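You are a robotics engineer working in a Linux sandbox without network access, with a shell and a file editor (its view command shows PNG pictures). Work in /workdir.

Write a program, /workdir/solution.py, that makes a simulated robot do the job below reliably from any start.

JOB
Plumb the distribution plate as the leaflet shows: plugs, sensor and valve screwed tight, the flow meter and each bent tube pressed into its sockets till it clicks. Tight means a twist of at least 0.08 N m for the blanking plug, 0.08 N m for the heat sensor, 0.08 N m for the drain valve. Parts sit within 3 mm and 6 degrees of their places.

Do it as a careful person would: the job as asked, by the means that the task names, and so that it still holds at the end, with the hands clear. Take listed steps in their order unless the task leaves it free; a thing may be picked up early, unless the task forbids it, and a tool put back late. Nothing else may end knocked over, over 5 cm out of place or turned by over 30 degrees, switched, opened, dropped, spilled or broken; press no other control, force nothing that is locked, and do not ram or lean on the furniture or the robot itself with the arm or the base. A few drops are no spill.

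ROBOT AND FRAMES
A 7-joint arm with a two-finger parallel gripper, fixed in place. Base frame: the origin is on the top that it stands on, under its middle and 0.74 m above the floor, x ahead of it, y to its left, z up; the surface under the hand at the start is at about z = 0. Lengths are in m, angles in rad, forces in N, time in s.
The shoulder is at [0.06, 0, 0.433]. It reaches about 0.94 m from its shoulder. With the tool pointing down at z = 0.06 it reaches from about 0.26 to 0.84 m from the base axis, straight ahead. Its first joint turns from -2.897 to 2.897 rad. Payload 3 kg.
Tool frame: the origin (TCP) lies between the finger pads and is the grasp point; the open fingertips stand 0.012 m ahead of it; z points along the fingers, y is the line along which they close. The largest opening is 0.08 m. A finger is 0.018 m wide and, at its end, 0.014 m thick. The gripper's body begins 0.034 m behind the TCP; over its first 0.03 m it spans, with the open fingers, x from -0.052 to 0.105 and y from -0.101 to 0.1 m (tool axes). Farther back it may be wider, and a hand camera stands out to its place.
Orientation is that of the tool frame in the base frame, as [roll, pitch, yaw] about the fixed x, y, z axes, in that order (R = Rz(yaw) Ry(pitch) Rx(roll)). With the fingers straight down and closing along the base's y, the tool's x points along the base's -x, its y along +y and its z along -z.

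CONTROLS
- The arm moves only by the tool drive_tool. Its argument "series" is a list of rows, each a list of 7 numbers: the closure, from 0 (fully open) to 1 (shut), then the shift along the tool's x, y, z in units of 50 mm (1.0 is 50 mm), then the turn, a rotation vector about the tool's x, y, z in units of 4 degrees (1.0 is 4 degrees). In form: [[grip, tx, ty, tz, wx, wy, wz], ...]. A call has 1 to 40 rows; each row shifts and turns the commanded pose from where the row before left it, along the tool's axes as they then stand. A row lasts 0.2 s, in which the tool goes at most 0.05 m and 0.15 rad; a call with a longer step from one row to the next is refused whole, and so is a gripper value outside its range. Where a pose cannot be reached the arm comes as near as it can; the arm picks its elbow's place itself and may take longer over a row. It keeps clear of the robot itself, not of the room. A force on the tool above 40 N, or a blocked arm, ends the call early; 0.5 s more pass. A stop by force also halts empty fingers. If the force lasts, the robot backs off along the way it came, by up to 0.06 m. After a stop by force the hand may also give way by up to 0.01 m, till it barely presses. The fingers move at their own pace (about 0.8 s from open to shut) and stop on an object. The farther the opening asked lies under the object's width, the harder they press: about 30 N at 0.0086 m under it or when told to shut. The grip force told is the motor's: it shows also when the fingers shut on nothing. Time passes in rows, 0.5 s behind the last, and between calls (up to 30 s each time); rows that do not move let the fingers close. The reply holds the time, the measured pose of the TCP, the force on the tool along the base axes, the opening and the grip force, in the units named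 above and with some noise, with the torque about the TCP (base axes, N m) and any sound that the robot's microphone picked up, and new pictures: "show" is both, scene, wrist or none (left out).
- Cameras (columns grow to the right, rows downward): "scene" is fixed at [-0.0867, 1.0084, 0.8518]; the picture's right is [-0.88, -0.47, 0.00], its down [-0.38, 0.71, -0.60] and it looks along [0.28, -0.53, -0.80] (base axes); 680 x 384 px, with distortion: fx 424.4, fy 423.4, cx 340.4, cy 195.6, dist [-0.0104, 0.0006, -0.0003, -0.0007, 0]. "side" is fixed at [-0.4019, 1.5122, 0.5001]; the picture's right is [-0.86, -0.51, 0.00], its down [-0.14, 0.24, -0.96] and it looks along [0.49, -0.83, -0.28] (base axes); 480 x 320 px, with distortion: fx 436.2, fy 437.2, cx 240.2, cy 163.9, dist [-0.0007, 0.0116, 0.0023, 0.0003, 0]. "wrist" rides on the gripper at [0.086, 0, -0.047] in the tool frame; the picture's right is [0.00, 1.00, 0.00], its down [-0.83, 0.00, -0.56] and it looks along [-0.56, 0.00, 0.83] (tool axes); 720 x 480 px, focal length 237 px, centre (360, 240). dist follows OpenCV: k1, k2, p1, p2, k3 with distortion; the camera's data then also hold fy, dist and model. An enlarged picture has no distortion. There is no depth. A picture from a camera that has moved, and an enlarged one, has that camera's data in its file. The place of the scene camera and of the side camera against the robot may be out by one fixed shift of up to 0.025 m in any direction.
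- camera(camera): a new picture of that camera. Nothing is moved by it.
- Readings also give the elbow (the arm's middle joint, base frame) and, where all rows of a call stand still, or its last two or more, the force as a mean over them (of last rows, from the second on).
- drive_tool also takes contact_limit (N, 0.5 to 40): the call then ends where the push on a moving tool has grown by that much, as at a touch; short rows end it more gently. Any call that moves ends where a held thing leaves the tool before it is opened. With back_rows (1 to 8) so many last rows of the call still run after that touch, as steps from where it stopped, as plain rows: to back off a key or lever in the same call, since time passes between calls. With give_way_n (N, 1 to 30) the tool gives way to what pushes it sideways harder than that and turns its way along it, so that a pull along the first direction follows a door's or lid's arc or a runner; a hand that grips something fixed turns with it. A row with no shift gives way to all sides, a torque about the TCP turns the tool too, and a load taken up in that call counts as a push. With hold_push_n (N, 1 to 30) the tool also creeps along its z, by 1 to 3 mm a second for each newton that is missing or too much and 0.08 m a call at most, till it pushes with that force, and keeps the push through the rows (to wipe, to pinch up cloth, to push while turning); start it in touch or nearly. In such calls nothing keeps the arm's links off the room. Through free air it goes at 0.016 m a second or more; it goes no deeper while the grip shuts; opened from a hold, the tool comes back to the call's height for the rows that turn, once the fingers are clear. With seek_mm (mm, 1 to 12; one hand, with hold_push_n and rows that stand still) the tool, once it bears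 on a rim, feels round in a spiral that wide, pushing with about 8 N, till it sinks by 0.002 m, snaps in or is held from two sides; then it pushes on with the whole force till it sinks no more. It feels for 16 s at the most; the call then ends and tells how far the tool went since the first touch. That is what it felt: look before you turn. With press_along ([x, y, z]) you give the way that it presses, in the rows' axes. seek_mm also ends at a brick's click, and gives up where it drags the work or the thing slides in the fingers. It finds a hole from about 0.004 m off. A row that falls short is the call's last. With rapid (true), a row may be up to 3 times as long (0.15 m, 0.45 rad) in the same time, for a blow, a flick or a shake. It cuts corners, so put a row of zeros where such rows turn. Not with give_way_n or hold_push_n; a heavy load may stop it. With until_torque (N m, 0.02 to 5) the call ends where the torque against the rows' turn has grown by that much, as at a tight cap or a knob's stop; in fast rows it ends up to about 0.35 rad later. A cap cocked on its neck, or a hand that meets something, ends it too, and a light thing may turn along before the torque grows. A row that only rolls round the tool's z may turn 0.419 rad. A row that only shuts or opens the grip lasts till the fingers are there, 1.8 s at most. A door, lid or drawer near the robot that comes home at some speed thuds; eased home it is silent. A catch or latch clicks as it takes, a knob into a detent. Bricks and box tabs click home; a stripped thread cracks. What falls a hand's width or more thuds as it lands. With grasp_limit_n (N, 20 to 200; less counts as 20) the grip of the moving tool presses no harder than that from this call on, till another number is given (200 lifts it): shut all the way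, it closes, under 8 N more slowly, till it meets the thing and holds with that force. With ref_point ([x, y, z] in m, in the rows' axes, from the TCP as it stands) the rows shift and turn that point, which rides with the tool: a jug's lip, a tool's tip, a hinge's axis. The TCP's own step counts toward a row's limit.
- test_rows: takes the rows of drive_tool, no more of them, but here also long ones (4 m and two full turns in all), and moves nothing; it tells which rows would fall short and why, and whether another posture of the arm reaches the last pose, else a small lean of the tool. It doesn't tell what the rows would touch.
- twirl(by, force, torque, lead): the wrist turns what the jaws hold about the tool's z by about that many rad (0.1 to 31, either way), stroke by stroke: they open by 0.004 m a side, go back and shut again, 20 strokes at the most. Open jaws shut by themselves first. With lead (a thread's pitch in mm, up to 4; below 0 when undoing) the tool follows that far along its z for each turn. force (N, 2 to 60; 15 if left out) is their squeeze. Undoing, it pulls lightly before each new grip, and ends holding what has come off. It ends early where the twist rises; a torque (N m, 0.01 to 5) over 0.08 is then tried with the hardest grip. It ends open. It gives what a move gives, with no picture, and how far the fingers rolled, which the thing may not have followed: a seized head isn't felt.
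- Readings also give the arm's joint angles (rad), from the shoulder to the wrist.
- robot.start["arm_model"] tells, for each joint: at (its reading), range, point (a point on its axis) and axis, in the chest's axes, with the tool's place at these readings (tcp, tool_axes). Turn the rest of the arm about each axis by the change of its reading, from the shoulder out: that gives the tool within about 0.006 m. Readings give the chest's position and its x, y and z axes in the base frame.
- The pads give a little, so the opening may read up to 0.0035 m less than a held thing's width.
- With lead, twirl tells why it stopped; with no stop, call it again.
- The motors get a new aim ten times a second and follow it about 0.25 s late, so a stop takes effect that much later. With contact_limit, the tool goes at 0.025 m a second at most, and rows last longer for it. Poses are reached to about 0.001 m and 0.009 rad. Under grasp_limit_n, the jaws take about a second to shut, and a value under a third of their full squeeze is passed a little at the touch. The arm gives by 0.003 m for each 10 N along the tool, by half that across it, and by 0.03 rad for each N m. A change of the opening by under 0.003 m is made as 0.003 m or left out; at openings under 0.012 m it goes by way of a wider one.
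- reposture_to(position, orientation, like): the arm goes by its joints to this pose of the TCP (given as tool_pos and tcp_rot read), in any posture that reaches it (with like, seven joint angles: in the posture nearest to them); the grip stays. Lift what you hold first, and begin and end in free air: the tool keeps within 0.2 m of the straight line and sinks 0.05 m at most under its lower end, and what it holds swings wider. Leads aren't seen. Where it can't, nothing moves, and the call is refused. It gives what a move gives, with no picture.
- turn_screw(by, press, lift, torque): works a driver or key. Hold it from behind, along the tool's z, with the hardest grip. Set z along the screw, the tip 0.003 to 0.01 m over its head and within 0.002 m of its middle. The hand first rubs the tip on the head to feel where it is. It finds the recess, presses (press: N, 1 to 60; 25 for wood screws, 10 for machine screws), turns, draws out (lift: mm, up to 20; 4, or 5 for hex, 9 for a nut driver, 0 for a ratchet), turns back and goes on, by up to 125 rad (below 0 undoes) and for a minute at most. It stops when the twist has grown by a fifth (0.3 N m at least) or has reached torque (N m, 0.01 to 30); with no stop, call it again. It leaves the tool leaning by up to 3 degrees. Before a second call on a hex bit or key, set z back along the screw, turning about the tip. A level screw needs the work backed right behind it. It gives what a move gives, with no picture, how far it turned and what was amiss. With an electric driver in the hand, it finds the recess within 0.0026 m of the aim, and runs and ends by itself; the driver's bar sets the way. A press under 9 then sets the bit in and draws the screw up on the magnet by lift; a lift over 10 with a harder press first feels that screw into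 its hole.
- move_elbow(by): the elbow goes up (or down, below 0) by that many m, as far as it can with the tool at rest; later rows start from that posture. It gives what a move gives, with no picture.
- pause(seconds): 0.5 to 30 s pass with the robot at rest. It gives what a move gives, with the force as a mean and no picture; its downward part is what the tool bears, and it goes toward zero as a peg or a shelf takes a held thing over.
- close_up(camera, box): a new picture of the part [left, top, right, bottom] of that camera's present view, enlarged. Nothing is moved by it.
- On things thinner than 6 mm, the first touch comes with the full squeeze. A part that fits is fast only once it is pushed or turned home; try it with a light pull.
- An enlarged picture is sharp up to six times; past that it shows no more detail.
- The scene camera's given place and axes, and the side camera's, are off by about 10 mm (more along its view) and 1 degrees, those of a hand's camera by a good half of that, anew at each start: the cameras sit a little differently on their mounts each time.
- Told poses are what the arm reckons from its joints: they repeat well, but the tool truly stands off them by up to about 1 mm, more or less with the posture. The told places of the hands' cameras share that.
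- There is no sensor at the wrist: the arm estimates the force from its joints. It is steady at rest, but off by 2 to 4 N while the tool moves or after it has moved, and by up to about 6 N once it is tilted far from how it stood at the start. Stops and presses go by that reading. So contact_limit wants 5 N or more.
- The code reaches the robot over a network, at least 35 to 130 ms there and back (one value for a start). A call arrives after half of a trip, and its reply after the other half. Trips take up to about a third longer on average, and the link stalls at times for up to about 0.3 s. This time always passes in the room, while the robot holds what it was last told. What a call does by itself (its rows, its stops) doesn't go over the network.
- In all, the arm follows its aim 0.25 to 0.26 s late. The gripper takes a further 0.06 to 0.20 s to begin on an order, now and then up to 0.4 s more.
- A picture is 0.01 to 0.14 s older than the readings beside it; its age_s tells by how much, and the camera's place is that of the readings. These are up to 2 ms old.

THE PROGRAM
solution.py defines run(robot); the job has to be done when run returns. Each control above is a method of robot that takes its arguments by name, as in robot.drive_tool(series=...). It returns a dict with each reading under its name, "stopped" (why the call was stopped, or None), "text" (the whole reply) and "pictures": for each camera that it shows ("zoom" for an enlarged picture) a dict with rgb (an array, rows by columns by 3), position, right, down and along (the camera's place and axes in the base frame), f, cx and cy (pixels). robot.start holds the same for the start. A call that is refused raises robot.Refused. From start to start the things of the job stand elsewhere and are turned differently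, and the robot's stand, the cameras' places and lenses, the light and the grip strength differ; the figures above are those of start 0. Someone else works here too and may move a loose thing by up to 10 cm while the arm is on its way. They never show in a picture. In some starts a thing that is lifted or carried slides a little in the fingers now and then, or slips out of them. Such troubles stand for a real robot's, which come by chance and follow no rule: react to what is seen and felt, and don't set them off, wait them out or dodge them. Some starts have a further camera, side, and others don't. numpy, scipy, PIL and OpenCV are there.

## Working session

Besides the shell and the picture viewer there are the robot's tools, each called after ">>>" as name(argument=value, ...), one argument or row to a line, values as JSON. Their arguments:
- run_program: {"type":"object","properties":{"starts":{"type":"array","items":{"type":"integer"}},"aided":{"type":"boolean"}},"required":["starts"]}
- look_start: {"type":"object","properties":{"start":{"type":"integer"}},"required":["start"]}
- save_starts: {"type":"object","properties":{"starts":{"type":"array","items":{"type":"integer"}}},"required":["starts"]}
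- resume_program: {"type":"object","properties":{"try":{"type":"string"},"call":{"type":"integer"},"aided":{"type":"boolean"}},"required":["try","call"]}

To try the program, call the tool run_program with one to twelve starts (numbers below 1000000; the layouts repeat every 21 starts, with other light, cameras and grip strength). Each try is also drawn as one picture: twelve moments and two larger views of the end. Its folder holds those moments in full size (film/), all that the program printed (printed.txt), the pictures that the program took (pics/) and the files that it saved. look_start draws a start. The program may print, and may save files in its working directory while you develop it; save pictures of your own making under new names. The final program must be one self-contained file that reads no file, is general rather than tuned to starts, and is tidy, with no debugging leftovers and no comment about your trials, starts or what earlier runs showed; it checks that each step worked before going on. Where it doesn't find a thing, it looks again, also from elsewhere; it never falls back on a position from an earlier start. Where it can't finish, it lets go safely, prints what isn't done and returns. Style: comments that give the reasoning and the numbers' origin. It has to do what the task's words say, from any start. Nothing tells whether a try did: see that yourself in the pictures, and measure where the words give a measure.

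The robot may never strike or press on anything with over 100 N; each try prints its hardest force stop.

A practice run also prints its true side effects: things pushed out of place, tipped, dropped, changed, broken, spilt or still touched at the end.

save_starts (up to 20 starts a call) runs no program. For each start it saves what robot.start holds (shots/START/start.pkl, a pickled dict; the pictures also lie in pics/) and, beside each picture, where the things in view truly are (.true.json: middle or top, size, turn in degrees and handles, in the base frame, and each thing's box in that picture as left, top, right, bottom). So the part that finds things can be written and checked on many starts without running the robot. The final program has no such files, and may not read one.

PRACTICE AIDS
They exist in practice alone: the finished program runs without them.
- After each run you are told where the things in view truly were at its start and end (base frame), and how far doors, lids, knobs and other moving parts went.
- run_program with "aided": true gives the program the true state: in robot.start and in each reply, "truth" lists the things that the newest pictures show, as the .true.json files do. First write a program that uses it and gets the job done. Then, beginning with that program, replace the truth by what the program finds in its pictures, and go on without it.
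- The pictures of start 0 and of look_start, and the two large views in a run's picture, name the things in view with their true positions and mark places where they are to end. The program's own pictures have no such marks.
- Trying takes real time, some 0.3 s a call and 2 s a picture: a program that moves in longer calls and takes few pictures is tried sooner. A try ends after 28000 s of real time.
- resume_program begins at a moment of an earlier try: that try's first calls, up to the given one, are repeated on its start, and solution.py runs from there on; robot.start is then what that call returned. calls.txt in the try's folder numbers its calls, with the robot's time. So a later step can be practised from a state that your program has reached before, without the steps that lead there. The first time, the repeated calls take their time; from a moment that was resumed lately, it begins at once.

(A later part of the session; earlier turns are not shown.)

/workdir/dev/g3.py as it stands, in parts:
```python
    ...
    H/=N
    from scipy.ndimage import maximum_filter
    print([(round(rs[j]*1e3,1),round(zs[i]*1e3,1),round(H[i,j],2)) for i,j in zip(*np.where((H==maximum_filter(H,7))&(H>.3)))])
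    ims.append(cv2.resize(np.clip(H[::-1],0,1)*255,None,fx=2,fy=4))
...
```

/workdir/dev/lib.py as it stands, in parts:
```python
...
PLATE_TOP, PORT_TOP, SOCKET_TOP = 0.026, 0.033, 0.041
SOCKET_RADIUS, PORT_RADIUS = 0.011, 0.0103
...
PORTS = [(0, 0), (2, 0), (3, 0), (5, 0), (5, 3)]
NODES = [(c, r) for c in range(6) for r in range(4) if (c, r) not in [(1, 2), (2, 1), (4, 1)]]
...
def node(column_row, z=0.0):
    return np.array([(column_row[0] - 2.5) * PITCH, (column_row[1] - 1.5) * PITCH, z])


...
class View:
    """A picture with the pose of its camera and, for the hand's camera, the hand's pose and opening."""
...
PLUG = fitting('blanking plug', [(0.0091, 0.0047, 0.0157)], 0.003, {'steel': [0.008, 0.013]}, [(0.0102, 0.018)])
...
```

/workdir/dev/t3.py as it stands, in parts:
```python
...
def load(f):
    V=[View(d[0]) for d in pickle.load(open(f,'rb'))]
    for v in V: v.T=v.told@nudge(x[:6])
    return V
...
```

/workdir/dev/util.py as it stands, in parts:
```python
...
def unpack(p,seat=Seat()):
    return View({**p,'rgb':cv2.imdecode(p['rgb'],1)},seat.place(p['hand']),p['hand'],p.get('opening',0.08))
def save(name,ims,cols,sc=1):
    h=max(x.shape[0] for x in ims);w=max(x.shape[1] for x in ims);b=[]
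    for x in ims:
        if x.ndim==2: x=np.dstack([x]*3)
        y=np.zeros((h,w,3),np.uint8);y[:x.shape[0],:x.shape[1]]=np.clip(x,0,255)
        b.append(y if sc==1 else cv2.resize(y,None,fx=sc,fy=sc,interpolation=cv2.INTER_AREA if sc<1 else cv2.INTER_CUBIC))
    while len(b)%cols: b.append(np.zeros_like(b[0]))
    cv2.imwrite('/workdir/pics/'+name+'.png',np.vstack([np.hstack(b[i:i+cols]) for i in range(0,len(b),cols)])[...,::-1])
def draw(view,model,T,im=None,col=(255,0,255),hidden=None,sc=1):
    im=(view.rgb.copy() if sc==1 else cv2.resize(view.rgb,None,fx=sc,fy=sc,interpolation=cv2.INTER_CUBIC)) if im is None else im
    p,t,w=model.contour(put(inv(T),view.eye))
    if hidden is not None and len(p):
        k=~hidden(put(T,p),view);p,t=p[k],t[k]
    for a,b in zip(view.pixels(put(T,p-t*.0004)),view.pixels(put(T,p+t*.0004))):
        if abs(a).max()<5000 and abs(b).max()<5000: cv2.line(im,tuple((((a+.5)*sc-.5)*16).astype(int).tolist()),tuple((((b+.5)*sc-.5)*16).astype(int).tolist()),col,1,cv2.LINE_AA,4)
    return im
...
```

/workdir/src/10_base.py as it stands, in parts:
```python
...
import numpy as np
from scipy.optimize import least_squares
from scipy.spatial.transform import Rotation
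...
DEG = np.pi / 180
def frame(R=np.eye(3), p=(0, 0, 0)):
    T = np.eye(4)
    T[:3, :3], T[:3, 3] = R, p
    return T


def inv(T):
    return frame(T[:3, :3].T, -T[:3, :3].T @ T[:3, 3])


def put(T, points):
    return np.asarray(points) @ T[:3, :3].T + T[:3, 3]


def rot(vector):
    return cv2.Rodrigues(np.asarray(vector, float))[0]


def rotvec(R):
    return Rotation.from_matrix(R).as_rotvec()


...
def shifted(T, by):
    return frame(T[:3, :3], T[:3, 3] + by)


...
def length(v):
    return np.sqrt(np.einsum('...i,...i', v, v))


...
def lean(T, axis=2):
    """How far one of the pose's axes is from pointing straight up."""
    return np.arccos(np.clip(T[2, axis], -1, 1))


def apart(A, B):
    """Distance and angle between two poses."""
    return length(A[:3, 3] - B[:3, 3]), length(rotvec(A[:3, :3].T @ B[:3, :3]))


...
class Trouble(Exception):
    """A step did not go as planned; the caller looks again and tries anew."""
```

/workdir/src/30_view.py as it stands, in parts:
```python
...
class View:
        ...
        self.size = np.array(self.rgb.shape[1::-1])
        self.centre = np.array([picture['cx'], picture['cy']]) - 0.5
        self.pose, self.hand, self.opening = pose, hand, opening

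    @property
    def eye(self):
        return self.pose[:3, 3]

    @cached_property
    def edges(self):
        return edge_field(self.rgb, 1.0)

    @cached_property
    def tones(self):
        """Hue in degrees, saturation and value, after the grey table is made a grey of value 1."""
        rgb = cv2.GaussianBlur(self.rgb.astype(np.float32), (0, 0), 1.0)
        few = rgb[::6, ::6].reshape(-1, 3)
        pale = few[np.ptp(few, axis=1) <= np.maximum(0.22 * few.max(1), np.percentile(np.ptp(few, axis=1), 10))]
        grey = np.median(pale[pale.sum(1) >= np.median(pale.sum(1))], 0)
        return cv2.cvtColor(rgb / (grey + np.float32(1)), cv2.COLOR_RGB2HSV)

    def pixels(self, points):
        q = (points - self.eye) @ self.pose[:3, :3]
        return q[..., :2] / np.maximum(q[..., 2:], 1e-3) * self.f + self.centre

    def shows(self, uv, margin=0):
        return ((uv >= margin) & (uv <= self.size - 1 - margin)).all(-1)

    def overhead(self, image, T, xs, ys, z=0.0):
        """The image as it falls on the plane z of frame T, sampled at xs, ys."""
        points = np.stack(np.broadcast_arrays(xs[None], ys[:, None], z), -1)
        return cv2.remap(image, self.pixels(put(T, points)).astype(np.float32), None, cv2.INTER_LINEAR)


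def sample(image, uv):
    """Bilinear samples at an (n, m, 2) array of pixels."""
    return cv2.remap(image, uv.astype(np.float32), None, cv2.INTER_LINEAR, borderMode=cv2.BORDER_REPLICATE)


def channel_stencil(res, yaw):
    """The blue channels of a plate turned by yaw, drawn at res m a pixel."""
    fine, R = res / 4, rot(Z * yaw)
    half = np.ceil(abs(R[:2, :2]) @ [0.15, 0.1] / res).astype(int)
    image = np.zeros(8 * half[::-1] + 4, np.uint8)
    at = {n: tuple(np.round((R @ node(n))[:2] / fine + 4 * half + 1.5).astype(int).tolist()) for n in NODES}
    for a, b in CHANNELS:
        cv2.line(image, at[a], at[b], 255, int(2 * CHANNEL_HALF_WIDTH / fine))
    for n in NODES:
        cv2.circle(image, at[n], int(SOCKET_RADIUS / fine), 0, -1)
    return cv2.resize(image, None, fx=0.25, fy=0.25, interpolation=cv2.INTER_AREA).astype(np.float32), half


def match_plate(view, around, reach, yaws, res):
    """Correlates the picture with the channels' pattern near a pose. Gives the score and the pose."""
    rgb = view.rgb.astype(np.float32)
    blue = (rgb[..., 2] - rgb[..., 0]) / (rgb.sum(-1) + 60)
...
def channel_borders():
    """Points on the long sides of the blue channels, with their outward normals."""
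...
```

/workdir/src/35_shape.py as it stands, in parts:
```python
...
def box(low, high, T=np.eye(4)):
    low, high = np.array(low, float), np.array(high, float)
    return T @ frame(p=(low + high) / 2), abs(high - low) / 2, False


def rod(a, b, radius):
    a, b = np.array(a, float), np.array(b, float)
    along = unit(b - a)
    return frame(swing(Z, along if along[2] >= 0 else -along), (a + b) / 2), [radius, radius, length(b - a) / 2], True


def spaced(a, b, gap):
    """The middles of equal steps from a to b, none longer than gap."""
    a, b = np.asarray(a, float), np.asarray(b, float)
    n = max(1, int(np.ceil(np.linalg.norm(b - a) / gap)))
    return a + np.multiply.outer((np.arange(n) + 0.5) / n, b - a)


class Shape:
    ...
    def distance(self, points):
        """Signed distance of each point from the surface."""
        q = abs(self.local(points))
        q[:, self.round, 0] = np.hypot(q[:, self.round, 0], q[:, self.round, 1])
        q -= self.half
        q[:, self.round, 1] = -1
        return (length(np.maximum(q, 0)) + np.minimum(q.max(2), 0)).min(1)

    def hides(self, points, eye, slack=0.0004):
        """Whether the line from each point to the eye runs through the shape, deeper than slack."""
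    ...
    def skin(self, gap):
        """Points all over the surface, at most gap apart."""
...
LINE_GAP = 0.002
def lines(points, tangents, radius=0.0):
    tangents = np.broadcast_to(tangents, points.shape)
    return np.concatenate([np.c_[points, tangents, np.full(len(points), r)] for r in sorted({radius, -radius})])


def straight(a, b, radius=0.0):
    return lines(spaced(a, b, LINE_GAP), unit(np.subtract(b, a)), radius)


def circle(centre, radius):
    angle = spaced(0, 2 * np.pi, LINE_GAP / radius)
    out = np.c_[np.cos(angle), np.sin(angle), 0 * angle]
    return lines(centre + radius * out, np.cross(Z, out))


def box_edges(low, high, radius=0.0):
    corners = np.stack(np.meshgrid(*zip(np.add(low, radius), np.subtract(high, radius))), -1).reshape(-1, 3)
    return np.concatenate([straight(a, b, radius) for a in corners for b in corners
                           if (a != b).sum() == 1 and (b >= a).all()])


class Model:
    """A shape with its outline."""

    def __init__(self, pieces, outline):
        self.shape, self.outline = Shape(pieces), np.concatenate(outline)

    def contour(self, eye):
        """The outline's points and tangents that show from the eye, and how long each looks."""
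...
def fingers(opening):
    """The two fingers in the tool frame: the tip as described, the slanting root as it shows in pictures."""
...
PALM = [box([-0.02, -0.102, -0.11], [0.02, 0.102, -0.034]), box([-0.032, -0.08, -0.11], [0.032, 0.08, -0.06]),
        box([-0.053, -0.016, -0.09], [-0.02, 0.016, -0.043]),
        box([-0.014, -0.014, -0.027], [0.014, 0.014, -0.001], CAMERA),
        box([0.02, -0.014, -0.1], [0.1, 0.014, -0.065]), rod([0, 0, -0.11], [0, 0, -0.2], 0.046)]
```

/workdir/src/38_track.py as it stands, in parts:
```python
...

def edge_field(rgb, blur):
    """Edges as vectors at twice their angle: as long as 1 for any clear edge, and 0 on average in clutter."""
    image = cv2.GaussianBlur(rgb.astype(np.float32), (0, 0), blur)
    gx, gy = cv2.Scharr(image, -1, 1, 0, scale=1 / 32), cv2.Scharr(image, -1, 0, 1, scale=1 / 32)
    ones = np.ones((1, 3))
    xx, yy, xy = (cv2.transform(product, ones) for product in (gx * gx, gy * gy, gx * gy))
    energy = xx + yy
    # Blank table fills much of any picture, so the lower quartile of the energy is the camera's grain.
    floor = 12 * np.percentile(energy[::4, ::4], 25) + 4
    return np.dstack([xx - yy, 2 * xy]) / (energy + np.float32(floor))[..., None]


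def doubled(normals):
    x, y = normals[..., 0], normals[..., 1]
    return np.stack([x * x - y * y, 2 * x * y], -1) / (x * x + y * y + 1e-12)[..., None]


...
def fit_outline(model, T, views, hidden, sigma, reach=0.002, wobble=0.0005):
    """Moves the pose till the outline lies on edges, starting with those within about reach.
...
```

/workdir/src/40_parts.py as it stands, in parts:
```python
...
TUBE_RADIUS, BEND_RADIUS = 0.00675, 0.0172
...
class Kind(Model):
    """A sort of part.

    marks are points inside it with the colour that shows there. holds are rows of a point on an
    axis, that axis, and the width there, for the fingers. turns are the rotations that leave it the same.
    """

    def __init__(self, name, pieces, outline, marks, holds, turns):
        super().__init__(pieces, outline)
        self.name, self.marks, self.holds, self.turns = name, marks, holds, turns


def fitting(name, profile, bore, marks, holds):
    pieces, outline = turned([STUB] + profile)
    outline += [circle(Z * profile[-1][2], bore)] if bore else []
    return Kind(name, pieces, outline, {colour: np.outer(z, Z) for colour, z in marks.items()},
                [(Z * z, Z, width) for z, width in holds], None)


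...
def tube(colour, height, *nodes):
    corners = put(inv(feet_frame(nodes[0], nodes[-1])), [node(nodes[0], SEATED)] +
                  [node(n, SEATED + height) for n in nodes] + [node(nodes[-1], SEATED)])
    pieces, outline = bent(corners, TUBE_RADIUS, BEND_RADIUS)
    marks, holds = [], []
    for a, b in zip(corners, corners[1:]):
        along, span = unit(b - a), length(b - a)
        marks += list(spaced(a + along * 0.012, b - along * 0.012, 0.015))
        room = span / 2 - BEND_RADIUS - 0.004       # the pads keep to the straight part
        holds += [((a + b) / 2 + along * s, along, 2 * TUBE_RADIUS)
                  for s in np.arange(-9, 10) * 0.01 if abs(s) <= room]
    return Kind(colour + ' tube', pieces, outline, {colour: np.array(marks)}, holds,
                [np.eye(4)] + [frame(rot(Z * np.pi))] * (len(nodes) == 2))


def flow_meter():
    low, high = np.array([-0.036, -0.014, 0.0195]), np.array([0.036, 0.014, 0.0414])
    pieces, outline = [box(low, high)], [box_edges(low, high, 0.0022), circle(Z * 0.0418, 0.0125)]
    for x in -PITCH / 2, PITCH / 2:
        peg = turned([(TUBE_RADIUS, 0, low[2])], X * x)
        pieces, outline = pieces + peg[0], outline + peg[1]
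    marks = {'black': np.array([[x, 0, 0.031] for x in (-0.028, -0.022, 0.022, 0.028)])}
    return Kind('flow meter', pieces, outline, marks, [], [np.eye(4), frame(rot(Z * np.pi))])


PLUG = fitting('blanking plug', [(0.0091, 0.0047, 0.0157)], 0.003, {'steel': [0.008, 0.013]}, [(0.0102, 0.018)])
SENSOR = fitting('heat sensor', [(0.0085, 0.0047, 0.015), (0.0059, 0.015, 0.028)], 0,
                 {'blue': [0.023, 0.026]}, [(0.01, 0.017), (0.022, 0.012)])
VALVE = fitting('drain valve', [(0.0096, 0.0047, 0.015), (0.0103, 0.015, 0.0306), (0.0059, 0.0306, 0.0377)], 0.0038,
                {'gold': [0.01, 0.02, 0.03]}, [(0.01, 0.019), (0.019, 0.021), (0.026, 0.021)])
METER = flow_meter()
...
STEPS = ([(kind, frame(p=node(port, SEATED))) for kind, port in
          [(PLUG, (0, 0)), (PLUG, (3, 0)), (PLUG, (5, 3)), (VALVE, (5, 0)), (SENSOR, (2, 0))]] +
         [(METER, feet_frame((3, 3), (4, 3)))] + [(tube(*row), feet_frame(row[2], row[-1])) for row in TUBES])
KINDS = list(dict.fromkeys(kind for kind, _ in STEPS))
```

View /workdir/pics/a.png

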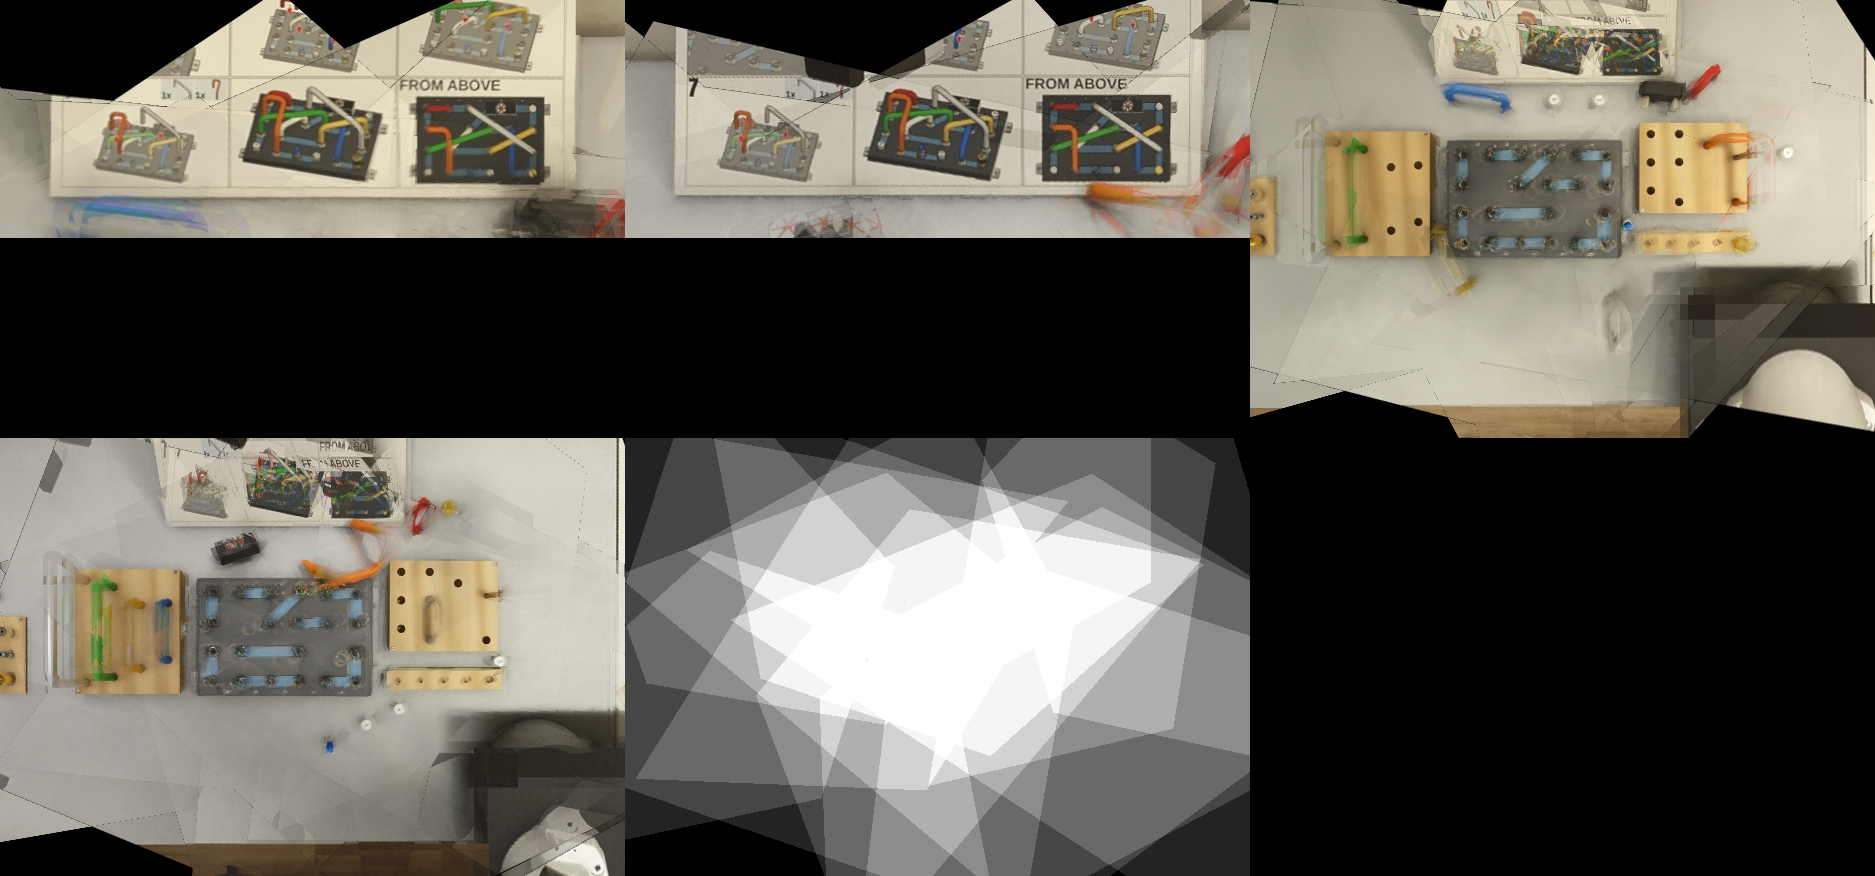

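```bash
cd /workdir && python3 - <<'E'
s=open('src/40_parts.py').read()
s=s.replace('''    marks are points inside it with the colour that shows there. holds are rows of a point on an
    axis, that axis, and the width there, for the fingers. turns are the rotations that leave it the same.
    """

    def __init__(self, name, pieces, outline, marks, holds, turns):
        super().__init__(pieces, outline)
        self.name, self.marks, self.holds, self.turns = name, marks, holds, turns
''','''    Its colour shows at the points in marks. bars are points and directions along which it has two
    parallel edges, at the distance radius on either side. holds are points, axes and widths for the
    fingers. turns are the poses that look the same, or None for a round part.
    """

    def __init__(self, name, pieces, outline, colour, marks, radius, bars, holds, turns):
        super().__init__(pieces, outline)
        self.name, self.colour, self.marks, self.radius = name, colour, np.array(marks), radius
        self.bars, self.holds, self.turns = bars, holds, turns
        self.middle = (self.shape.low + self.shape.high) / 2
        self.skin = self.shape.skin(0.005)

    @cached_property
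    def looks(self):
        """Directions all round, and 48 evenly spread contour points with their tangents for each."""
        k = np.arange(160) + 0.5
        z, angle = 1 - k / 80, k * np.pi * (3 - np.sqrt(5))
        directions = np.c_[np.sqrt(1 - z * z) * np.cos(angle), np.sqrt(1 - z * z) * np.sin(angle), z]
        rows = []
        for direction in directions:
            points, tangents, weight = self.contour(self.middle + 0.3 * direction)
            pick = np.searchsorted(np.cumsum(weight), (np.arange(48) + 0.5) / 48 * weight.sum())
            rows.append(np.r_[points[pick], tangents[pick]])
        return directions, np.array(rows, np.float32)
''')
s=s.replace('''def fitting(name, profile, bore, marks, holds):''','''def fitting(name, profile, bore, colour, marks, holds):''')
s=s.replace('''    return Kind(name, pieces, outline, {colour: np.outer(z, Z) for colour, z in marks.items()},
                [(Z * z, Z, width) for z, width in holds], None)''','''    bars = [bar for radius, low, high in profile if radius > 0.008
            for bar in ((Z * (low + high) / 2, Z), (Z * (low + high) / 2, X), (Z * high, X))]
    return Kind(name, pieces, outline, colour, np.outer(marks, Z), 0.009, bars,
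                [(Z * z, Z, width) for z, width in holds], None)''')
s=s.replace("    marks, holds = [], []\n","    marks, bars, holds = [], [], []\n")
s=s.replace("        room = span / 2","        bars += [(point, along) for point in spaced(a + along * 0.015, b - along * 0.015, 0.006)]\n        room = span / 2")
s=s.replace("pieces, outline, {colour: np.array(marks)}, holds,","pieces, outline, colour, marks, TUBE_RADIUS, bars, holds,")
s=s.replace('''    marks = {'black': np.array([[x, 0, 0.031] for x in (-0.028, -0.022, 0.022, 0.028)])}
    return Kind('flow meter', pieces, outline, marks, [], [np.eye(4), frame(rot(Z * np.pi))])''','''    marks = [[x, 0, 0.031] for x in (-0.028, -0.022, 0.022, 0.028)]
    bars = [(point, X) for point in spaced([-0.03, 0, 0.031], [0.03, 0, 0.031], 0.005)]
    return Kind('flow meter', pieces, outline, 'black', marks, 0.0145, bars, [], [np.eye(4), frame(rot(Z * np.pi))])''')
s=s.replace("{'steel': [0.008, 0.013]}","'steel', [0.008, 0.013]").replace("{'blue': [0.023, 0.026]}","'blue', [0.023, 0.026]").replace("{'gold': [0.01, 0.02, 0.03]}","'gold', [0.01, 0.02, 0.03]")
open('src/40_parts.py','w').write(s)

s=open('src/38_track.py').read()
a=s.index('def edge_field');b=s.index('def doubled')
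s=s[:a]+s[b:]
open('src/38_track.py','w').write(s)
s=open('src/30_view.py').read()
s=s.replace('''    @cached_property
    def edges(self):
        return edge_field(self.rgb, 1.0)
''','''    @cached_property
    def smooth(self):
        return cv2.GaussianBlur(self.rgb.astype(np.float32), (0, 0), 1.0)

    @cached_property
    def faint(self):
        """The edge energy that barely counts. Blank table fills much of any picture, so the lower quartile is grain."""
        return np.float32(12 * np.percentile(gradients(self.smooth)[1][::4, ::4], 25) + 4)

    @cached_property
    def edges(self):
        return edge_field(self.smooth, self.faint)

    @cached_property
    def soft_edges(self):
        """The edges blurred by 1.2 mm on the table, with a third channel that is 1 within the picture."""
        soft = cv2.GaussianBlur(self.edges, (0, 0), 0.0012 * self.f / self.eye[2])
        return np.dstack([soft, np.ones(soft.shape[:2], np.float32)])
''')
s=s.replace('''        rgb = cv2.GaussianBlur(self.rgb.astype(np.float32), (0, 0), 1.0)
        few = rgb[::6, ::6].reshape(-1, 3)''','''        few = self.smooth[::6, ::6].reshape(-1, 3)''').replace("cv2.cvtColor(rgb / (grey","cv2.cvtColor(self.smooth / (grey")
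a=s.index('    def overhead');b=s.index('def channel_stencil')
s=s[:a]+'''    def overhead(self, image, T, xs, ys, z=0.0):
        """The image as it falls on the plane z of frame T, sampled at the evenly spaced xs, ys."""
        grid = np.array([[xs[1] - xs[0], 0, xs[0]], [0, ys[1] - ys[0], ys[0]], [0, 0, z], [0, 0, 1]])
        lens = np.array([[self.f, 0, self.centre[0]], [0, self.f, self.centre[1]], [0, 0, 1]])
        return cv2.warpPerspective(image, lens @ (inv(self.pose) @ T @ grid)[:3], (len(xs), len(ys)),
                                   flags=cv2.INTER_LINEAR | cv2.WARP_INVERSE_MAP)


def sample(image, uv, how=cv2.INTER_LINEAR):
    """Samples at an (n, m, 2) array of pixels; 0 outside the image."""
    return cv2.remap(image, uv.astype(np.float32), None, how)


def gradients(image):
    """The colour gradient as a vector at twice its angle, and its energy."""
    gx, gy = cv2.Scharr(image, -1, 1, 0, scale=1 / 32), cv2.Scharr(image, -1, 0, 1, scale=1 / 32)
    xx, yy, xy = (cv2.transform(product, np.ones((1, 3))) for product in (gx * gx, gy * gy, gx * gy))
    return cv2.merge([xx - yy, 2 * xy]), xx + yy


def edge_field(image, faint):
    """Edges as vectors at twice their angle: as long as 1 for any clear edge, and 0 on average in clutter."""
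    vectors, energy = gradients(image)
    return vectors / (energy + faint)[..., None]


'''+s[b:]
open('src/30_view.py','w').write(s)
E
cat > src/45_world.py <<'E'

# ------------------------------------------------------------------------------------------------
# What stands on the table
# ------------------------------------------------------------------------------------------------


class Thing:
    """A model at a pose."""

    def __init__(self, model, pose):
        self.model, self.pose = model, pose


def clearance(things, points, most=0.02):
    """How far each point is from the things and from the table, up to most."""
    flat = points.reshape(-1, 3)
    gap = np.minimum(flat[:, 2], most)
    for thing in things:
        shape = thing.model.shape
        local = put(inv(thing.pose), flat)
        near = np.flatnonzero(((local > shape.low - most) & (local < shape.high + most)).all(1))
        for chunk in np.array_split(near, len(near) // 4000 + 1) if len(near) else ():
            gap[chunk] = np.minimum(gap[chunk], shape.distance(local[chunk]))
    return gap.reshape(points.shape[:-1])


def screen(things):
    """A test for the points that the things or the hand hide from a view."""
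    def hidden(points, view):
        hand = Thing(Model(fingers(view.opening) + PALM[:1]), view.hand)
        behind = np.zeros(len(points), bool)
        for thing in [hand, *things] if len(points) else ():
            back = inv(thing.pose)
            behind |= thing.model.shape.hides(put(back, points), put(back, view.eye))
        return behind
    return hidden


def plate_model():
    pieces, outline = [box([-0.15, -0.1, 0], [0.15, 0.1, PLATE_TOP])], []
    for side in 1, -1:                  # the brackets that hold it down
        pieces += [box([side * 0.15, y - 0.012, 0], [side * 0.166, y + 0.012, 0.003]) for y in (0.07, -0.07)]
    for n in NODES:                     # the rim, and the bore at the bottom of its chamfer
        radius, top, bore, depth = (PORT_RADIUS, PORT_TOP, 0.0057, 0.001) if n in PORTS else \
            (SOCKET_RADIUS, SOCKET_TOP, 0.0071, 0.0018)
        pieces.append(rod(node(n, PLATE_TOP), node(n, top - depth), radius))
        outline += [circle(node(n, top - 0.0004), radius), circle(node(n, top - depth), bore)]
    points, normals = channel_borders()
    return Model(pieces, outline + [lines(points, np.cross(Z, normals))])


def board(size, extra=()):
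    low, high = np.array(size) * [-0.5, -0.5, 0], np.array(size) * [0.5, 0.5, 1]
    edges = box_edges(low, high)
    return Model([box(low, high), *extra], [edges[edges[:, 2] > 0]])


def leaflet_model():
    """A sheet that leans back from its foot on the x axis: its edges, panel lines and the view from above."""
    face = frame(rot(X * 62 * DEG))
    along = [(-0.21, 0.21, 0), (-0.2, 0.2, 0.007), (-0.2, 0.2, 0.094), (0.083, 0.185, 0.009), (0.083, 0.185, 0.078)]
    upward = [(x, 0, 0.15) for x in (-0.21, -0.067, 0.068, 0.21)] + [(x, 0.009, 0.078) for x in (0.083, 0.185)]
    ends = [[[a, y, 0], [b, y, 0]] for a, b, y in along] + [[[x, a, 0], [x, b, 0]] for x, a, b in upward]
    return Model([box([-0.21, 0, -0.16], [0.21, 0.302, 0], face)], [straight(*put(face, pair)) for pair in ends])


PLATE, LEAFLET = plate_model(), leaflet_model()
# The wooden racks lie square to the plate. One has a post that props up the orange tube.
BOARDS = [board([0.184, 0.22, 0.02]), board([0.19, 0.16, 0.02], [rod([0.075, 0.018, 0.02], [0.075, 0.018, 0.084], 0.005)]),
          board([0.2, 0.036, 0.01])]
# The slab that the robot is bolted to, its pedestal, and the robot's foot, in the base frame.
STAND = Thing(Model([box([-0.25, -0.127, 0.065], [0.15, 0.217, 0.102]), rod([-0.01, 0.045, 0], [-0.01, 0.045, 0.07], 0.125),
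                     rod([0.04, 0, 0.1], [0.04, 0, 0.45], 0.095)]), np.eye(4))
E
sed -i 's/def __init__(self, pieces, outline):/def __init__(self, pieces, outline=(np.zeros((0, 7)),)):/' src/35_shape.py
cat > src/50_find.py <<'E'

# ------------------------------------------------------------------------------------------------
# Finding things in a set of views
# ------------------------------------------------------------------------------------------------

# Hue and its spread in degrees, then the ranges of saturation and of value (the table is 1), as measured.
COLOURS = {'red': (4, 10, 0.35, 1, 0.3, 9), 'orange': (25, 5, 0.55, 1, 0.4, 9), 'gold': (46, 7, 0.52, 1, 0.45, 9),
           'green': (108, 20, 0.35, 1, 0.3, 9), 'blue': (216, 9, 0.45, 1, 0.3, 9), 'wood': (38, 4, 0.27, 0.58, 0.55, 9),
           'black': (0, 180, 0, 0.3, 0, 0.5), 'white': (0, 180, 0, 0.14, 0.8, 9),
           'silver': (0, 180, 0, 0.45, 0.65, 9), 'steel': (0, 180, 0, 0.2, 0.65, 9)}


def likeness(tones, colour):
    """How well hue, saturation and value suit a colour, from 0 to 1."""
    hue, spread, *limits = COLOURS[colour]
    off = abs((tones[..., 0] - hue + 180) % 360 - 180)
    fits = [(spread - off) / 5, (tones[..., 1] - limits[0]) / 0.15, (limits[1] - tones[..., 1]) / 0.15,
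            (tones[..., 2] - limits[2]) / 0.2, (limits[3] - tones[..., 2]) / 0.2]
    return np.clip(1 + np.min(fits, 0), 0, 1)


def colour_support(views, points, colour):
    """For each row of points, the share of its sightings that show the colour."""
    total = count = 0
    for view in views:
        uv = view.pixels(points)
        inside = view.shows(uv)
        total = total + (likeness(sample(view.tones, uv, cv2.INTER_NEAREST), colour) * inside).mean(1)
        count = count + inside.mean(1)
    return total / (count + 0.2)


def edge_support(view, poses, outline):
    """For each pose, the edge strength under its points, and the share of them within the picture.

    outline holds the points, then as many tangents; one set for each pose or one for all.
    """
    seen = (inv(view.pose) @ poses).astype(np.float32)
    points, tangents = np.split(outline @ seen[:, :3, :3].transpose(0, 2, 1), 2, axis=1)
    points = points + seen[:, None, :3, 3]
    flat = points[..., :2] / np.maximum(points[..., 2:], 0.01)
    field = sample(view.soft_edges, flat * view.f + view.centre.astype(np.float32))
    along = doubled(tangents[..., :2] - flat * tangents[..., 2:])
    return -(field[..., :2] * along).sum(2).mean(1), field[..., 2].mean(1)


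def rough_score(kind, poses, views):
    """Edges under the contour times the colour within, over the views that show each pose."""
    directions, contours = kind.looks
    middles = poses[:, :3, :3] @ kind.middle + poses[:, :3, 3]
    total, count = np.zeros((2, len(poses)))
    for view in views:
        shown = np.flatnonzero(view.shows(view.pixels(middles), -30))
        if len(shown):
            toward = np.einsum('nij,ni->nj', poses[shown, :3, :3], view.eye - middles[shown])
            strength, share = edge_support(view, poses[shown], contours[(toward @ directions.T).argmax(1)])
            total[shown] += strength
            count[shown] += share
    return total / (count + 0.7) * (0.3 + 0.7 * colour_support(views, carry(poses, kind.marks), kind.colour))


def find_board(model, views, plate):
    """A rack: the place where wood fills its outline and ends there."""
    xs, ys = np.arange(-0.5, 0.5, 0.002), np.arange(-0.3, 0.3, 0.002)
    half = model.shape.half[0]
    maps = [view.overhead(np.dstack([likeness(view.tones, 'wood'), np.ones(view.size[::-1], np.float32)]),
                          plate, xs, ys, 2 * half[2]) for view in views]
    wood, count = np.sum(maps, 0).transpose(2, 0, 1)
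    size = np.round(half[:2] * 2 / 0.002).astype(int)
    inner, outer = (cv2.boxFilter(wood / (count + 0.1), -1, tuple((size + more).tolist()), normalize=False) for more in (0, 12))
    score = inner / size.prod() - 2 * (outer - inner) / ((size + 12).prod() - size.prod())
    _, best, _, (i, j) = cv2.minMaxLoc(score)
    sigma = np.array([0.004, 0.004, 1e-4, 1e-4, 1e-4, 0.01])
    pose, share, seen = fit_outline(model, shifted(plate, plate[:3, :3] @ [xs[i], ys[j], 0]), views, screen([]), sigma, 0.003)
    if best < 0.25 or share @ seen < 0.4 * seen.sum():
        raise Trouble('a rack does not show clearly')
    return Thing(model, pose)


def find_leaflet(views, plate):
    """The leaflet behind the plate: its level lines tell its distance and turn, its upright ones the rest."""
    def best(poses, rows):
        outline = np.r_[rows[::4, :3], rows[::4, 3:6]].astype(np.float32)
        strength, share = np.sum([edge_support(view, poses, outline) for view in views], 0)
        return poses[np.argsort(-strength / (share + 1))]

    level = abs(LEAFLET.outline[:, 3]) > 0.5
    rough = best(np.array([plate @ frame(rot(Z * yaw), Y * y) for y in np.arange(0.11, 0.33, 0.0015)
                           for yaw in np.arange(-20, 20.1, 0.7) * DEG]), LEAFLET.outline[level & (LEAFLET.outline[:, 0] ** 2 < 0.03)])
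    pose = best(np.array([T @ frame(p=X * x) for T in rough[:20] for x in np.arange(-0.2, 0.2, 0.002)]), LEAFLET.outline)[0]
    pose, share, seen = fit_outline(LEAFLET, pose, views, screen([]), np.array([0.004, 0.004, 1e-4, 0.005, 1e-4, 0.02]))
    if share @ seen < 0.35 * seen.sum():
        raise Trouble('the leaflet does not show clearly')
    return Thing(LEAFLET, pose)


def find_bars(views, plate, region, radii):
    """Points where the views agree on two level, parallel edges at a radius to either side.

    Gives points, directions and strengths for each radius. The views are laid over each other at one
    height after another; only what is at that height stays sharp.
    """
    res, turns = 0.002, np.arange(12) * 15 * DEG
    xs, ys, zs = np.arange(*region[0], res), np.arange(*region[1], res), np.arange(0.007, 0.125, 0.004)
    strength = np.zeros((len(radii), len(zs), len(ys), len(xs)), np.float32)
    heading = np.zeros(strength.shape, np.uint8)
    for k, z in enumerate(zs):
        field, count = 0, 0.7
        for view in views:
            inside = cv2.erode(view.overhead(np.ones(view.size[::-1], np.float32), plate, xs, ys, z), np.ones((5, 5)))
            field = field + edge_field(view.overhead(view.smooth, plate, xs, ys, z), 3 * view.faint) * inside[..., None]
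            count = count + inside
        field /= count[..., None]
        pairs = []
        for turn in turns:
            along = np.array([np.cos(turn), np.sin(turn)])
            edge = -field @ doubled(along).astype(np.float32)
            edge = sum(slide(edge, along * s) for s in (-2, -1, 0, 1, 2)) / 5
            pairs.append([np.minimum(*(slide(edge, along[::-1] * [side, -side] * radius / res) for side in (1, -1)))
                          for radius in radii])
        strength[:, k], heading[:, k] = np.max(pairs, 0), np.argmax(pairs, 0)
    bars = {}
    for radius, volume, index in zip(radii, strength, heading):
        k, j, i = np.nonzero((volume == maximum_filter(volume, (3, 5, 5))) & (volume > 0.12))
        turn = turns[index[k, j, i]]
        bars[radius] = (put(plate, np.c_[xs[i], ys[j], zs[k]]), np.c_[np.cos(turn), np.sin(turn), 0 * turn] @ plate[:3, :3].T,
                        volume[k, j, i])
    return bars


def slide(image, by):
    return cv2.warpAffine(image, np.array([[1, 0, by[0]], [0, 1, by[1]]]), image.shape[::-1])


def spread_out(points, order, gap, most):
    """The first of the points in the given order that are at least gap apart."""
    chosen = []
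    while len(order) and len(chosen) < most:
        chosen.append(order[0])
        order = order[length(points[order] - points[order[0]]) > gap]
    return np.array(chosen, int)


def guesses(kind, points, directions):
    """All poses that lay one of the part's bars on a found one, with the part near enough to the table."""
    laid = []
    for point, along in kind.bars:
        side = Y if abs(along[2]) > 0.5 else np.cross(Z, along)
        own = inv(frame(np.c_[along, side, np.cross(along, side)], point))
        rolls = [0] if kind.turns is None and along[2] else np.arange(24) * 15 * DEG
        laid += [frame(rot(Z * flip) @ rot(X * roll)) @ own for flip in (0, np.pi) for roll in rolls]
    laid = np.array(laid)
    depth = carry(laid, kind.skin)[..., 2].min(1)
    poses = []
    for point, along in zip(points, directions):
        lowest = point[2] + depth
        poses.append(frame(np.c_[along, np.cross(Z, along), Z], point) @ laid[(lowest > -0.006) & (lowest < 0.045)])
    return np.concatenate(poses)


def climb(kind, poses, views, rounds=7):
    """Lets each pose wander to a better score, in ever smaller random steps."""
    chance = np.random.default_rng(0)
    swing_size = min(0.25, 0.005 / length(kind.shape.high - kind.middle))
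    for size in np.geomspace(1, 0.3, rounds):
        steps = chance.normal(size=(len(poses), 16, 6)) * (chance.random((len(poses), 16, 6)) < 0.5)
        steps[:, 0] = 0
        turn = Rotation.from_rotvec(steps[..., 3:].reshape(-1, 3) * swing_size * size).as_matrix()
        moves = np.tile(np.eye(4), (len(turn), 1, 1))
        moves[:, :3, :3] = turn
        moves[:, :3, 3] = steps[..., :3].reshape(-1, 3) * 0.002 * size + kind.middle - turn @ kind.middle
        tries = poses[:, None] @ moves.reshape(-1, 16, 4, 4)
        scores = rough_score(kind, tries.reshape(-1, 4, 4), views).reshape(-1, 16)
        poses = tries[np.arange(len(poses)), scores.argmax(1)]
    return poses, scores.max(1)


def signature(kind, poses):
    """Numbers that are alike for poses that look alike."""
    ends = carry(poses, kind.marks[[0, -1]] if kind.turns else np.outer([0, 1], Z) * 0.02)
    return np.c_[ends.mean(1), abs(ends[:, 0] - ends[:, 1]) / 2, carry(poses, [kind.middle + Z * 0.01])[:, 0]]


def judge(kind, pose, views, known):
    """Fits a pose to the views, and scores it by what shows of it past the known things."""
    near = [view for view in views if view.shows(view.pixels(put(pose, kind.marks))).any()]
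    pose, share, seen = fit_outline(kind, pose, near, screen(known), np.array([0.003] * 3 + [0.15] * 3), 0.0015)
    colour = colour_support(near, put(pose, kind.marks)[None], kind.colour)[0]
    whole = len(kind.contour(kind.middle + 0.3 * Z)[0]) * LINE_GAP
    return pose, share @ seen / (seen.sum() + 0.5 * whole) * (0.4 + 0.6 * min(1, colour / 0.7))


def find_parts(wanted, views, plate, region, known):
    """The best places for the wanted sorts of part, as rows of score and thing; no two overlap."""
    bars = find_bars(views, plate, region, sorted({kind.radius for kind in wanted}))
    rivals = []
    for kind in dict.fromkeys(wanted):
        points, directions, strength = bars[kind.radius]
        free = clearance(known, points) > 0.003
        points, directions, strength = points[free], directions[free], strength[free]
        tint = colour_support(views, points[:, None] + (Z * 0.008 if kind is SENSOR else 0), kind.colour)
        seeds = spread_out(points, np.argsort(-strength * (0.1 + tint)), 0.008, 60 if kind.turns else 250)
        poses = guesses(kind, points[seeds], directions[seeds])
        scores = np.concatenate([rough_score(kind, some, views) for some in np.array_split(poses, len(poses) // 3000 + 1)])
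        poses, scores = climb(kind, poses[spread_out(signature(kind, poses), np.argsort(-scores), 0.008, 80)], views)
        scores *= clearance(known, carry(poses, kind.marks)).max(1) > 0.002
        for i in spread_out(signature(kind, poses), np.argsort(-scores), 0.008, 2 + 4 * wanted.count(kind)):
            pose, score = judge(kind, poses[i], views, known)
            rivals.append((score, Thing(kind, pose), scores[i]))
    return rivals
E
python3 - <<'E'
s=open('/workdir/src/10_base.py').read()
s=s.replace("from scipy.optimize","from scipy.ndimage import maximum_filter\nfrom scipy.optimize")
s=s.replace('''def rot(vector):''','''def carry(poses, points):
    """The points under each of many poses."""
    return np.asarray(points) @ poses[:, :3, :3].transpose(0, 2, 1) + poses[:, None, :3, 3]


def rot(vector):''')
open('/workdir/src/10_base.py','w').write(s)
E
./build.sh; cd dev; cat > f1.py <<'E'
from util import *
D=pickle.load(open('old.pkl','rb'));ims=[]
for s in map(int,sys.argv[1:]):
    d=D[s];V=[unpack(p,d['seat']) for p in d['pics']];pl=d['plate'];t0=time.time()
    known=[Thing(PLATE,pl),STAND]+[find_board(b,V,pl) for b in BOARDS];t1=time.time()
    known.append(find_leaflet(V,pl));t2=time.time()
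    print(s,[np.r_[(inv(pl)@k.pose)[:2,3]*1e3,rotvec((inv(pl)@k.pose)[:3,:3])[2]*57.3].round(1).tolist() for k in known[2:]])
    R=find_parts([k for k,_ in STEPS],V,pl,((-.42,.54),(-.36,.32)),known);t3=time.time()
    print(' time',round(t1-t0,1),round(t2-t1,1),round(t3-t2,1))
    for k in KINDS:
        tr=[t for t in d['truth'] if t['name'].replace('bent ','')==k.name];o=[]
        for sc,th,ro in sorted([r for r in R if r[1].model is k],key=lambda r:-r[0])[:len(tr)+3]:
            e=[(length(put(th.pose,k.middle)-t['centre']),abs(lean(th.pose)/DEG-t['tilt'])) for t in tr]
            e=min(e);o.append('%.2f/%.2f'%(sc,ro)+('(%d,%d)'%(e[0]*1e3,e[1]) if e[0]<.03 else ''))
        print('  %-14s'%k.name,*o)
    if s==int(sys.argv[1]):
        for v in V[1],V[8],V[11],V[10]:
            im=None
            for k in known[:1]+known[2:]: im=draw(v,k.model,k.pose,im)
            ims.append(im)
        save('f%d'%s,ims,2)
E
python3 f1.py 6 15 2>&1 | tail -30
```

```text
6 [[-276.6, 10.2, -0.0], [280.2, 55.1, -0.0], [284.0, -79.8, 0.1], [-53.0, 215.7, 1.5]]
 time 1.2 3.3 33.5
  blanking plug  0.65/0.52(1,4) 0.62/0.48(2,11) 0.54/0.47(4,155) 0.53/0.46(4,148) 0.52/0.34 0.52/0.31
  drain valve    0.55/0.43(2,6) 0.52/0.28(3,1) 0.51/0.37(0,176) 0.50/0.27(7,137)
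  heat sensor    0.53/0.47(1,3) 0.41/0.38 0.36/0.30 0.36/0.25(4,150)
  flow meter     0.60/0.40(1,0) 0.51/0.36 0.50/0.43 0.50/0.35
  blue tube      0.83/0.59(1,2) 0.83/0.71(1,1) 0.83/0.57(1,0) 0.65/0.58(6,28)
  white tube     0.59/0.45 0.57/0.50(6,23) 0.57/0.46 0.57/0.47
  red tube       0.84/0.72(1,0) 0.84/0.46(1,0) 0.65/0.40(11,83) 0.64/0.44(11,91)
  green tube     0.80/0.49(3,1) 0.80/0.54(2,1) 0.79/0.49(2,2) 0.76/0.49(7,14)
  gold tube      0.71/0.43(4,2) 0.71/0.41(3,5) 0.68/0.41(4,9) 0.61/0.41(4,2)
  silver tube    0.65/0.53(19,25) 0.65/0.51(21,27) 0.65/0.53(23,26) 0.63/0.53(15,26)
  orange tube    0.81/0.54(19,0) 0.80/0.47(19,0) 0.80/0.41(20,1) 0.80/0.41(17,3)
15 [[-276.7, 10.2, -0.0], [279.7, 54.9, -0.1], [284.8, -79.8, -0.0], [-26.8, 205.7, 0.8]]
 time 1.1 3.2 32.3
  blanking plug  0.59/0.42(1,0) 0.56/0.41(4,148) 0.54/0.42(2,3) 0.54/0.30 0.53/0.31(1,0) 0.51/0.29
  drain valve    0.24/0.12(12,57) 0.23/0.11(12,33) 0.20/0.11(9,28) 0.20/0.11(14,40)
  heat sensor    0.62/0.51(0,0) 0.36/0.17 0.32/0.29 0.31/0.26
  flow meter     0.63/0.37(1,0) 0.63/0.47(1,1) 0.44/0.37 0.44/0.37
  blue tube      0.82/0.56(3,0) 0.80/0.53(4,11) 0.80/0.48(4,12) 0.74/0.38(6,20)
  white tube     0.63/0.46(2,1) 0.57/0.44 0.56/0.44 0.56/0.43
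  red tube       0.82/0.44(0,0) 0.82/0.69(1,0) 0.82/0.37(0,0) 0.82/0.36(1,0)
  green tube     0.76/0.43(5,1) 0.76/0.55(4,0) 0.73/0.52(6,12) 0.68/0.52(13,29)
  gold tube      0.76/0.46(3,0) 0.76/0.61(3,0) 0.76/0.43(3,0) 0.76/0.41(3,1)
  silver tube    0.57/0.43(28,40) 0.55/0.44(28,40) 0.54/0.44(22,30) 0.54/0.42(22,29)
  orange tube    0.80/0.55(18,0) 0.80/0.43(18,1) 0.80/0.45(19,2) 0.79/0.40(16,1)
```

```bash
cd /workdir/dev && cat >> util.py <<'E'
def crop(v,k,T,size=240,hidden=None,txt=''):
    c=v.pixels(put(T,k.middle));h=max(20,length(k.shape.high-k.middle)*1.35*v.f/put(inv(v.pose),put(T,k.middle))[2]);z=size/2/h
    M=np.array([[z,0,size/2-z*c[0]],[0,z,size/2-z*c[1]]])
    w=View(dict(rgb=cv2.warpAffine(v.rgb,M,(size,size),flags=cv2.INTER_CUBIC),f=v.f*z,cx=0,cy=0),v.pose,v.hand,v.opening);w.centre=M@[*v.centre,1]
    im=draw(w,k,T,hidden=hidden);cv2.putText(im,txt,(2,14),0,.5,(255,255,0),1);return im
def bestviews(V,k,T):
    p=put(T,k.middle)
    return sorted([v for v in V if v.shows(v.pixels(p),15)],key=lambda v:length(v.eye-p))
E
cat > f2.py <<'E'
from util import *
D=pickle.load(open('old.pkl','rb'));ims=[]
for s in map(int,sys.argv[2:]):
    d=D[s];V=[unpack(p,d['seat']) for p in d['pics']];pl=d['plate'];t0=time.time()
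    known=[Thing(PLATE,pl),STAND]+[find_board(b,V,pl) for b in BOARDS]+[find_leaflet(V,pl)]
    ks=[k for k,_ in STEPS if any(n in k.name for n in sys.argv[1].split(','))]
    R=find_parts(ks,V,pl,((-.42,.54),(-.36,.32)),known)
    for k in dict.fromkeys(ks):
        for sc,th,*ro in sorted([r for r in R if r[1].model is k],key=lambda r:-r[0])[:8 if k is PLUG else 4]:
            ims.append(crop(bestviews(V,k,th.pose)[0],k,th.pose,200,txt='%.2f z%d t%d'%(sc,th.pose[2,3]*1e3,lean(th.pose)/DEG)))
save('a',ims,8)
E
python3 f2.py plug,white,silver,valve,meter 6 15
```

```text
(no output)
```

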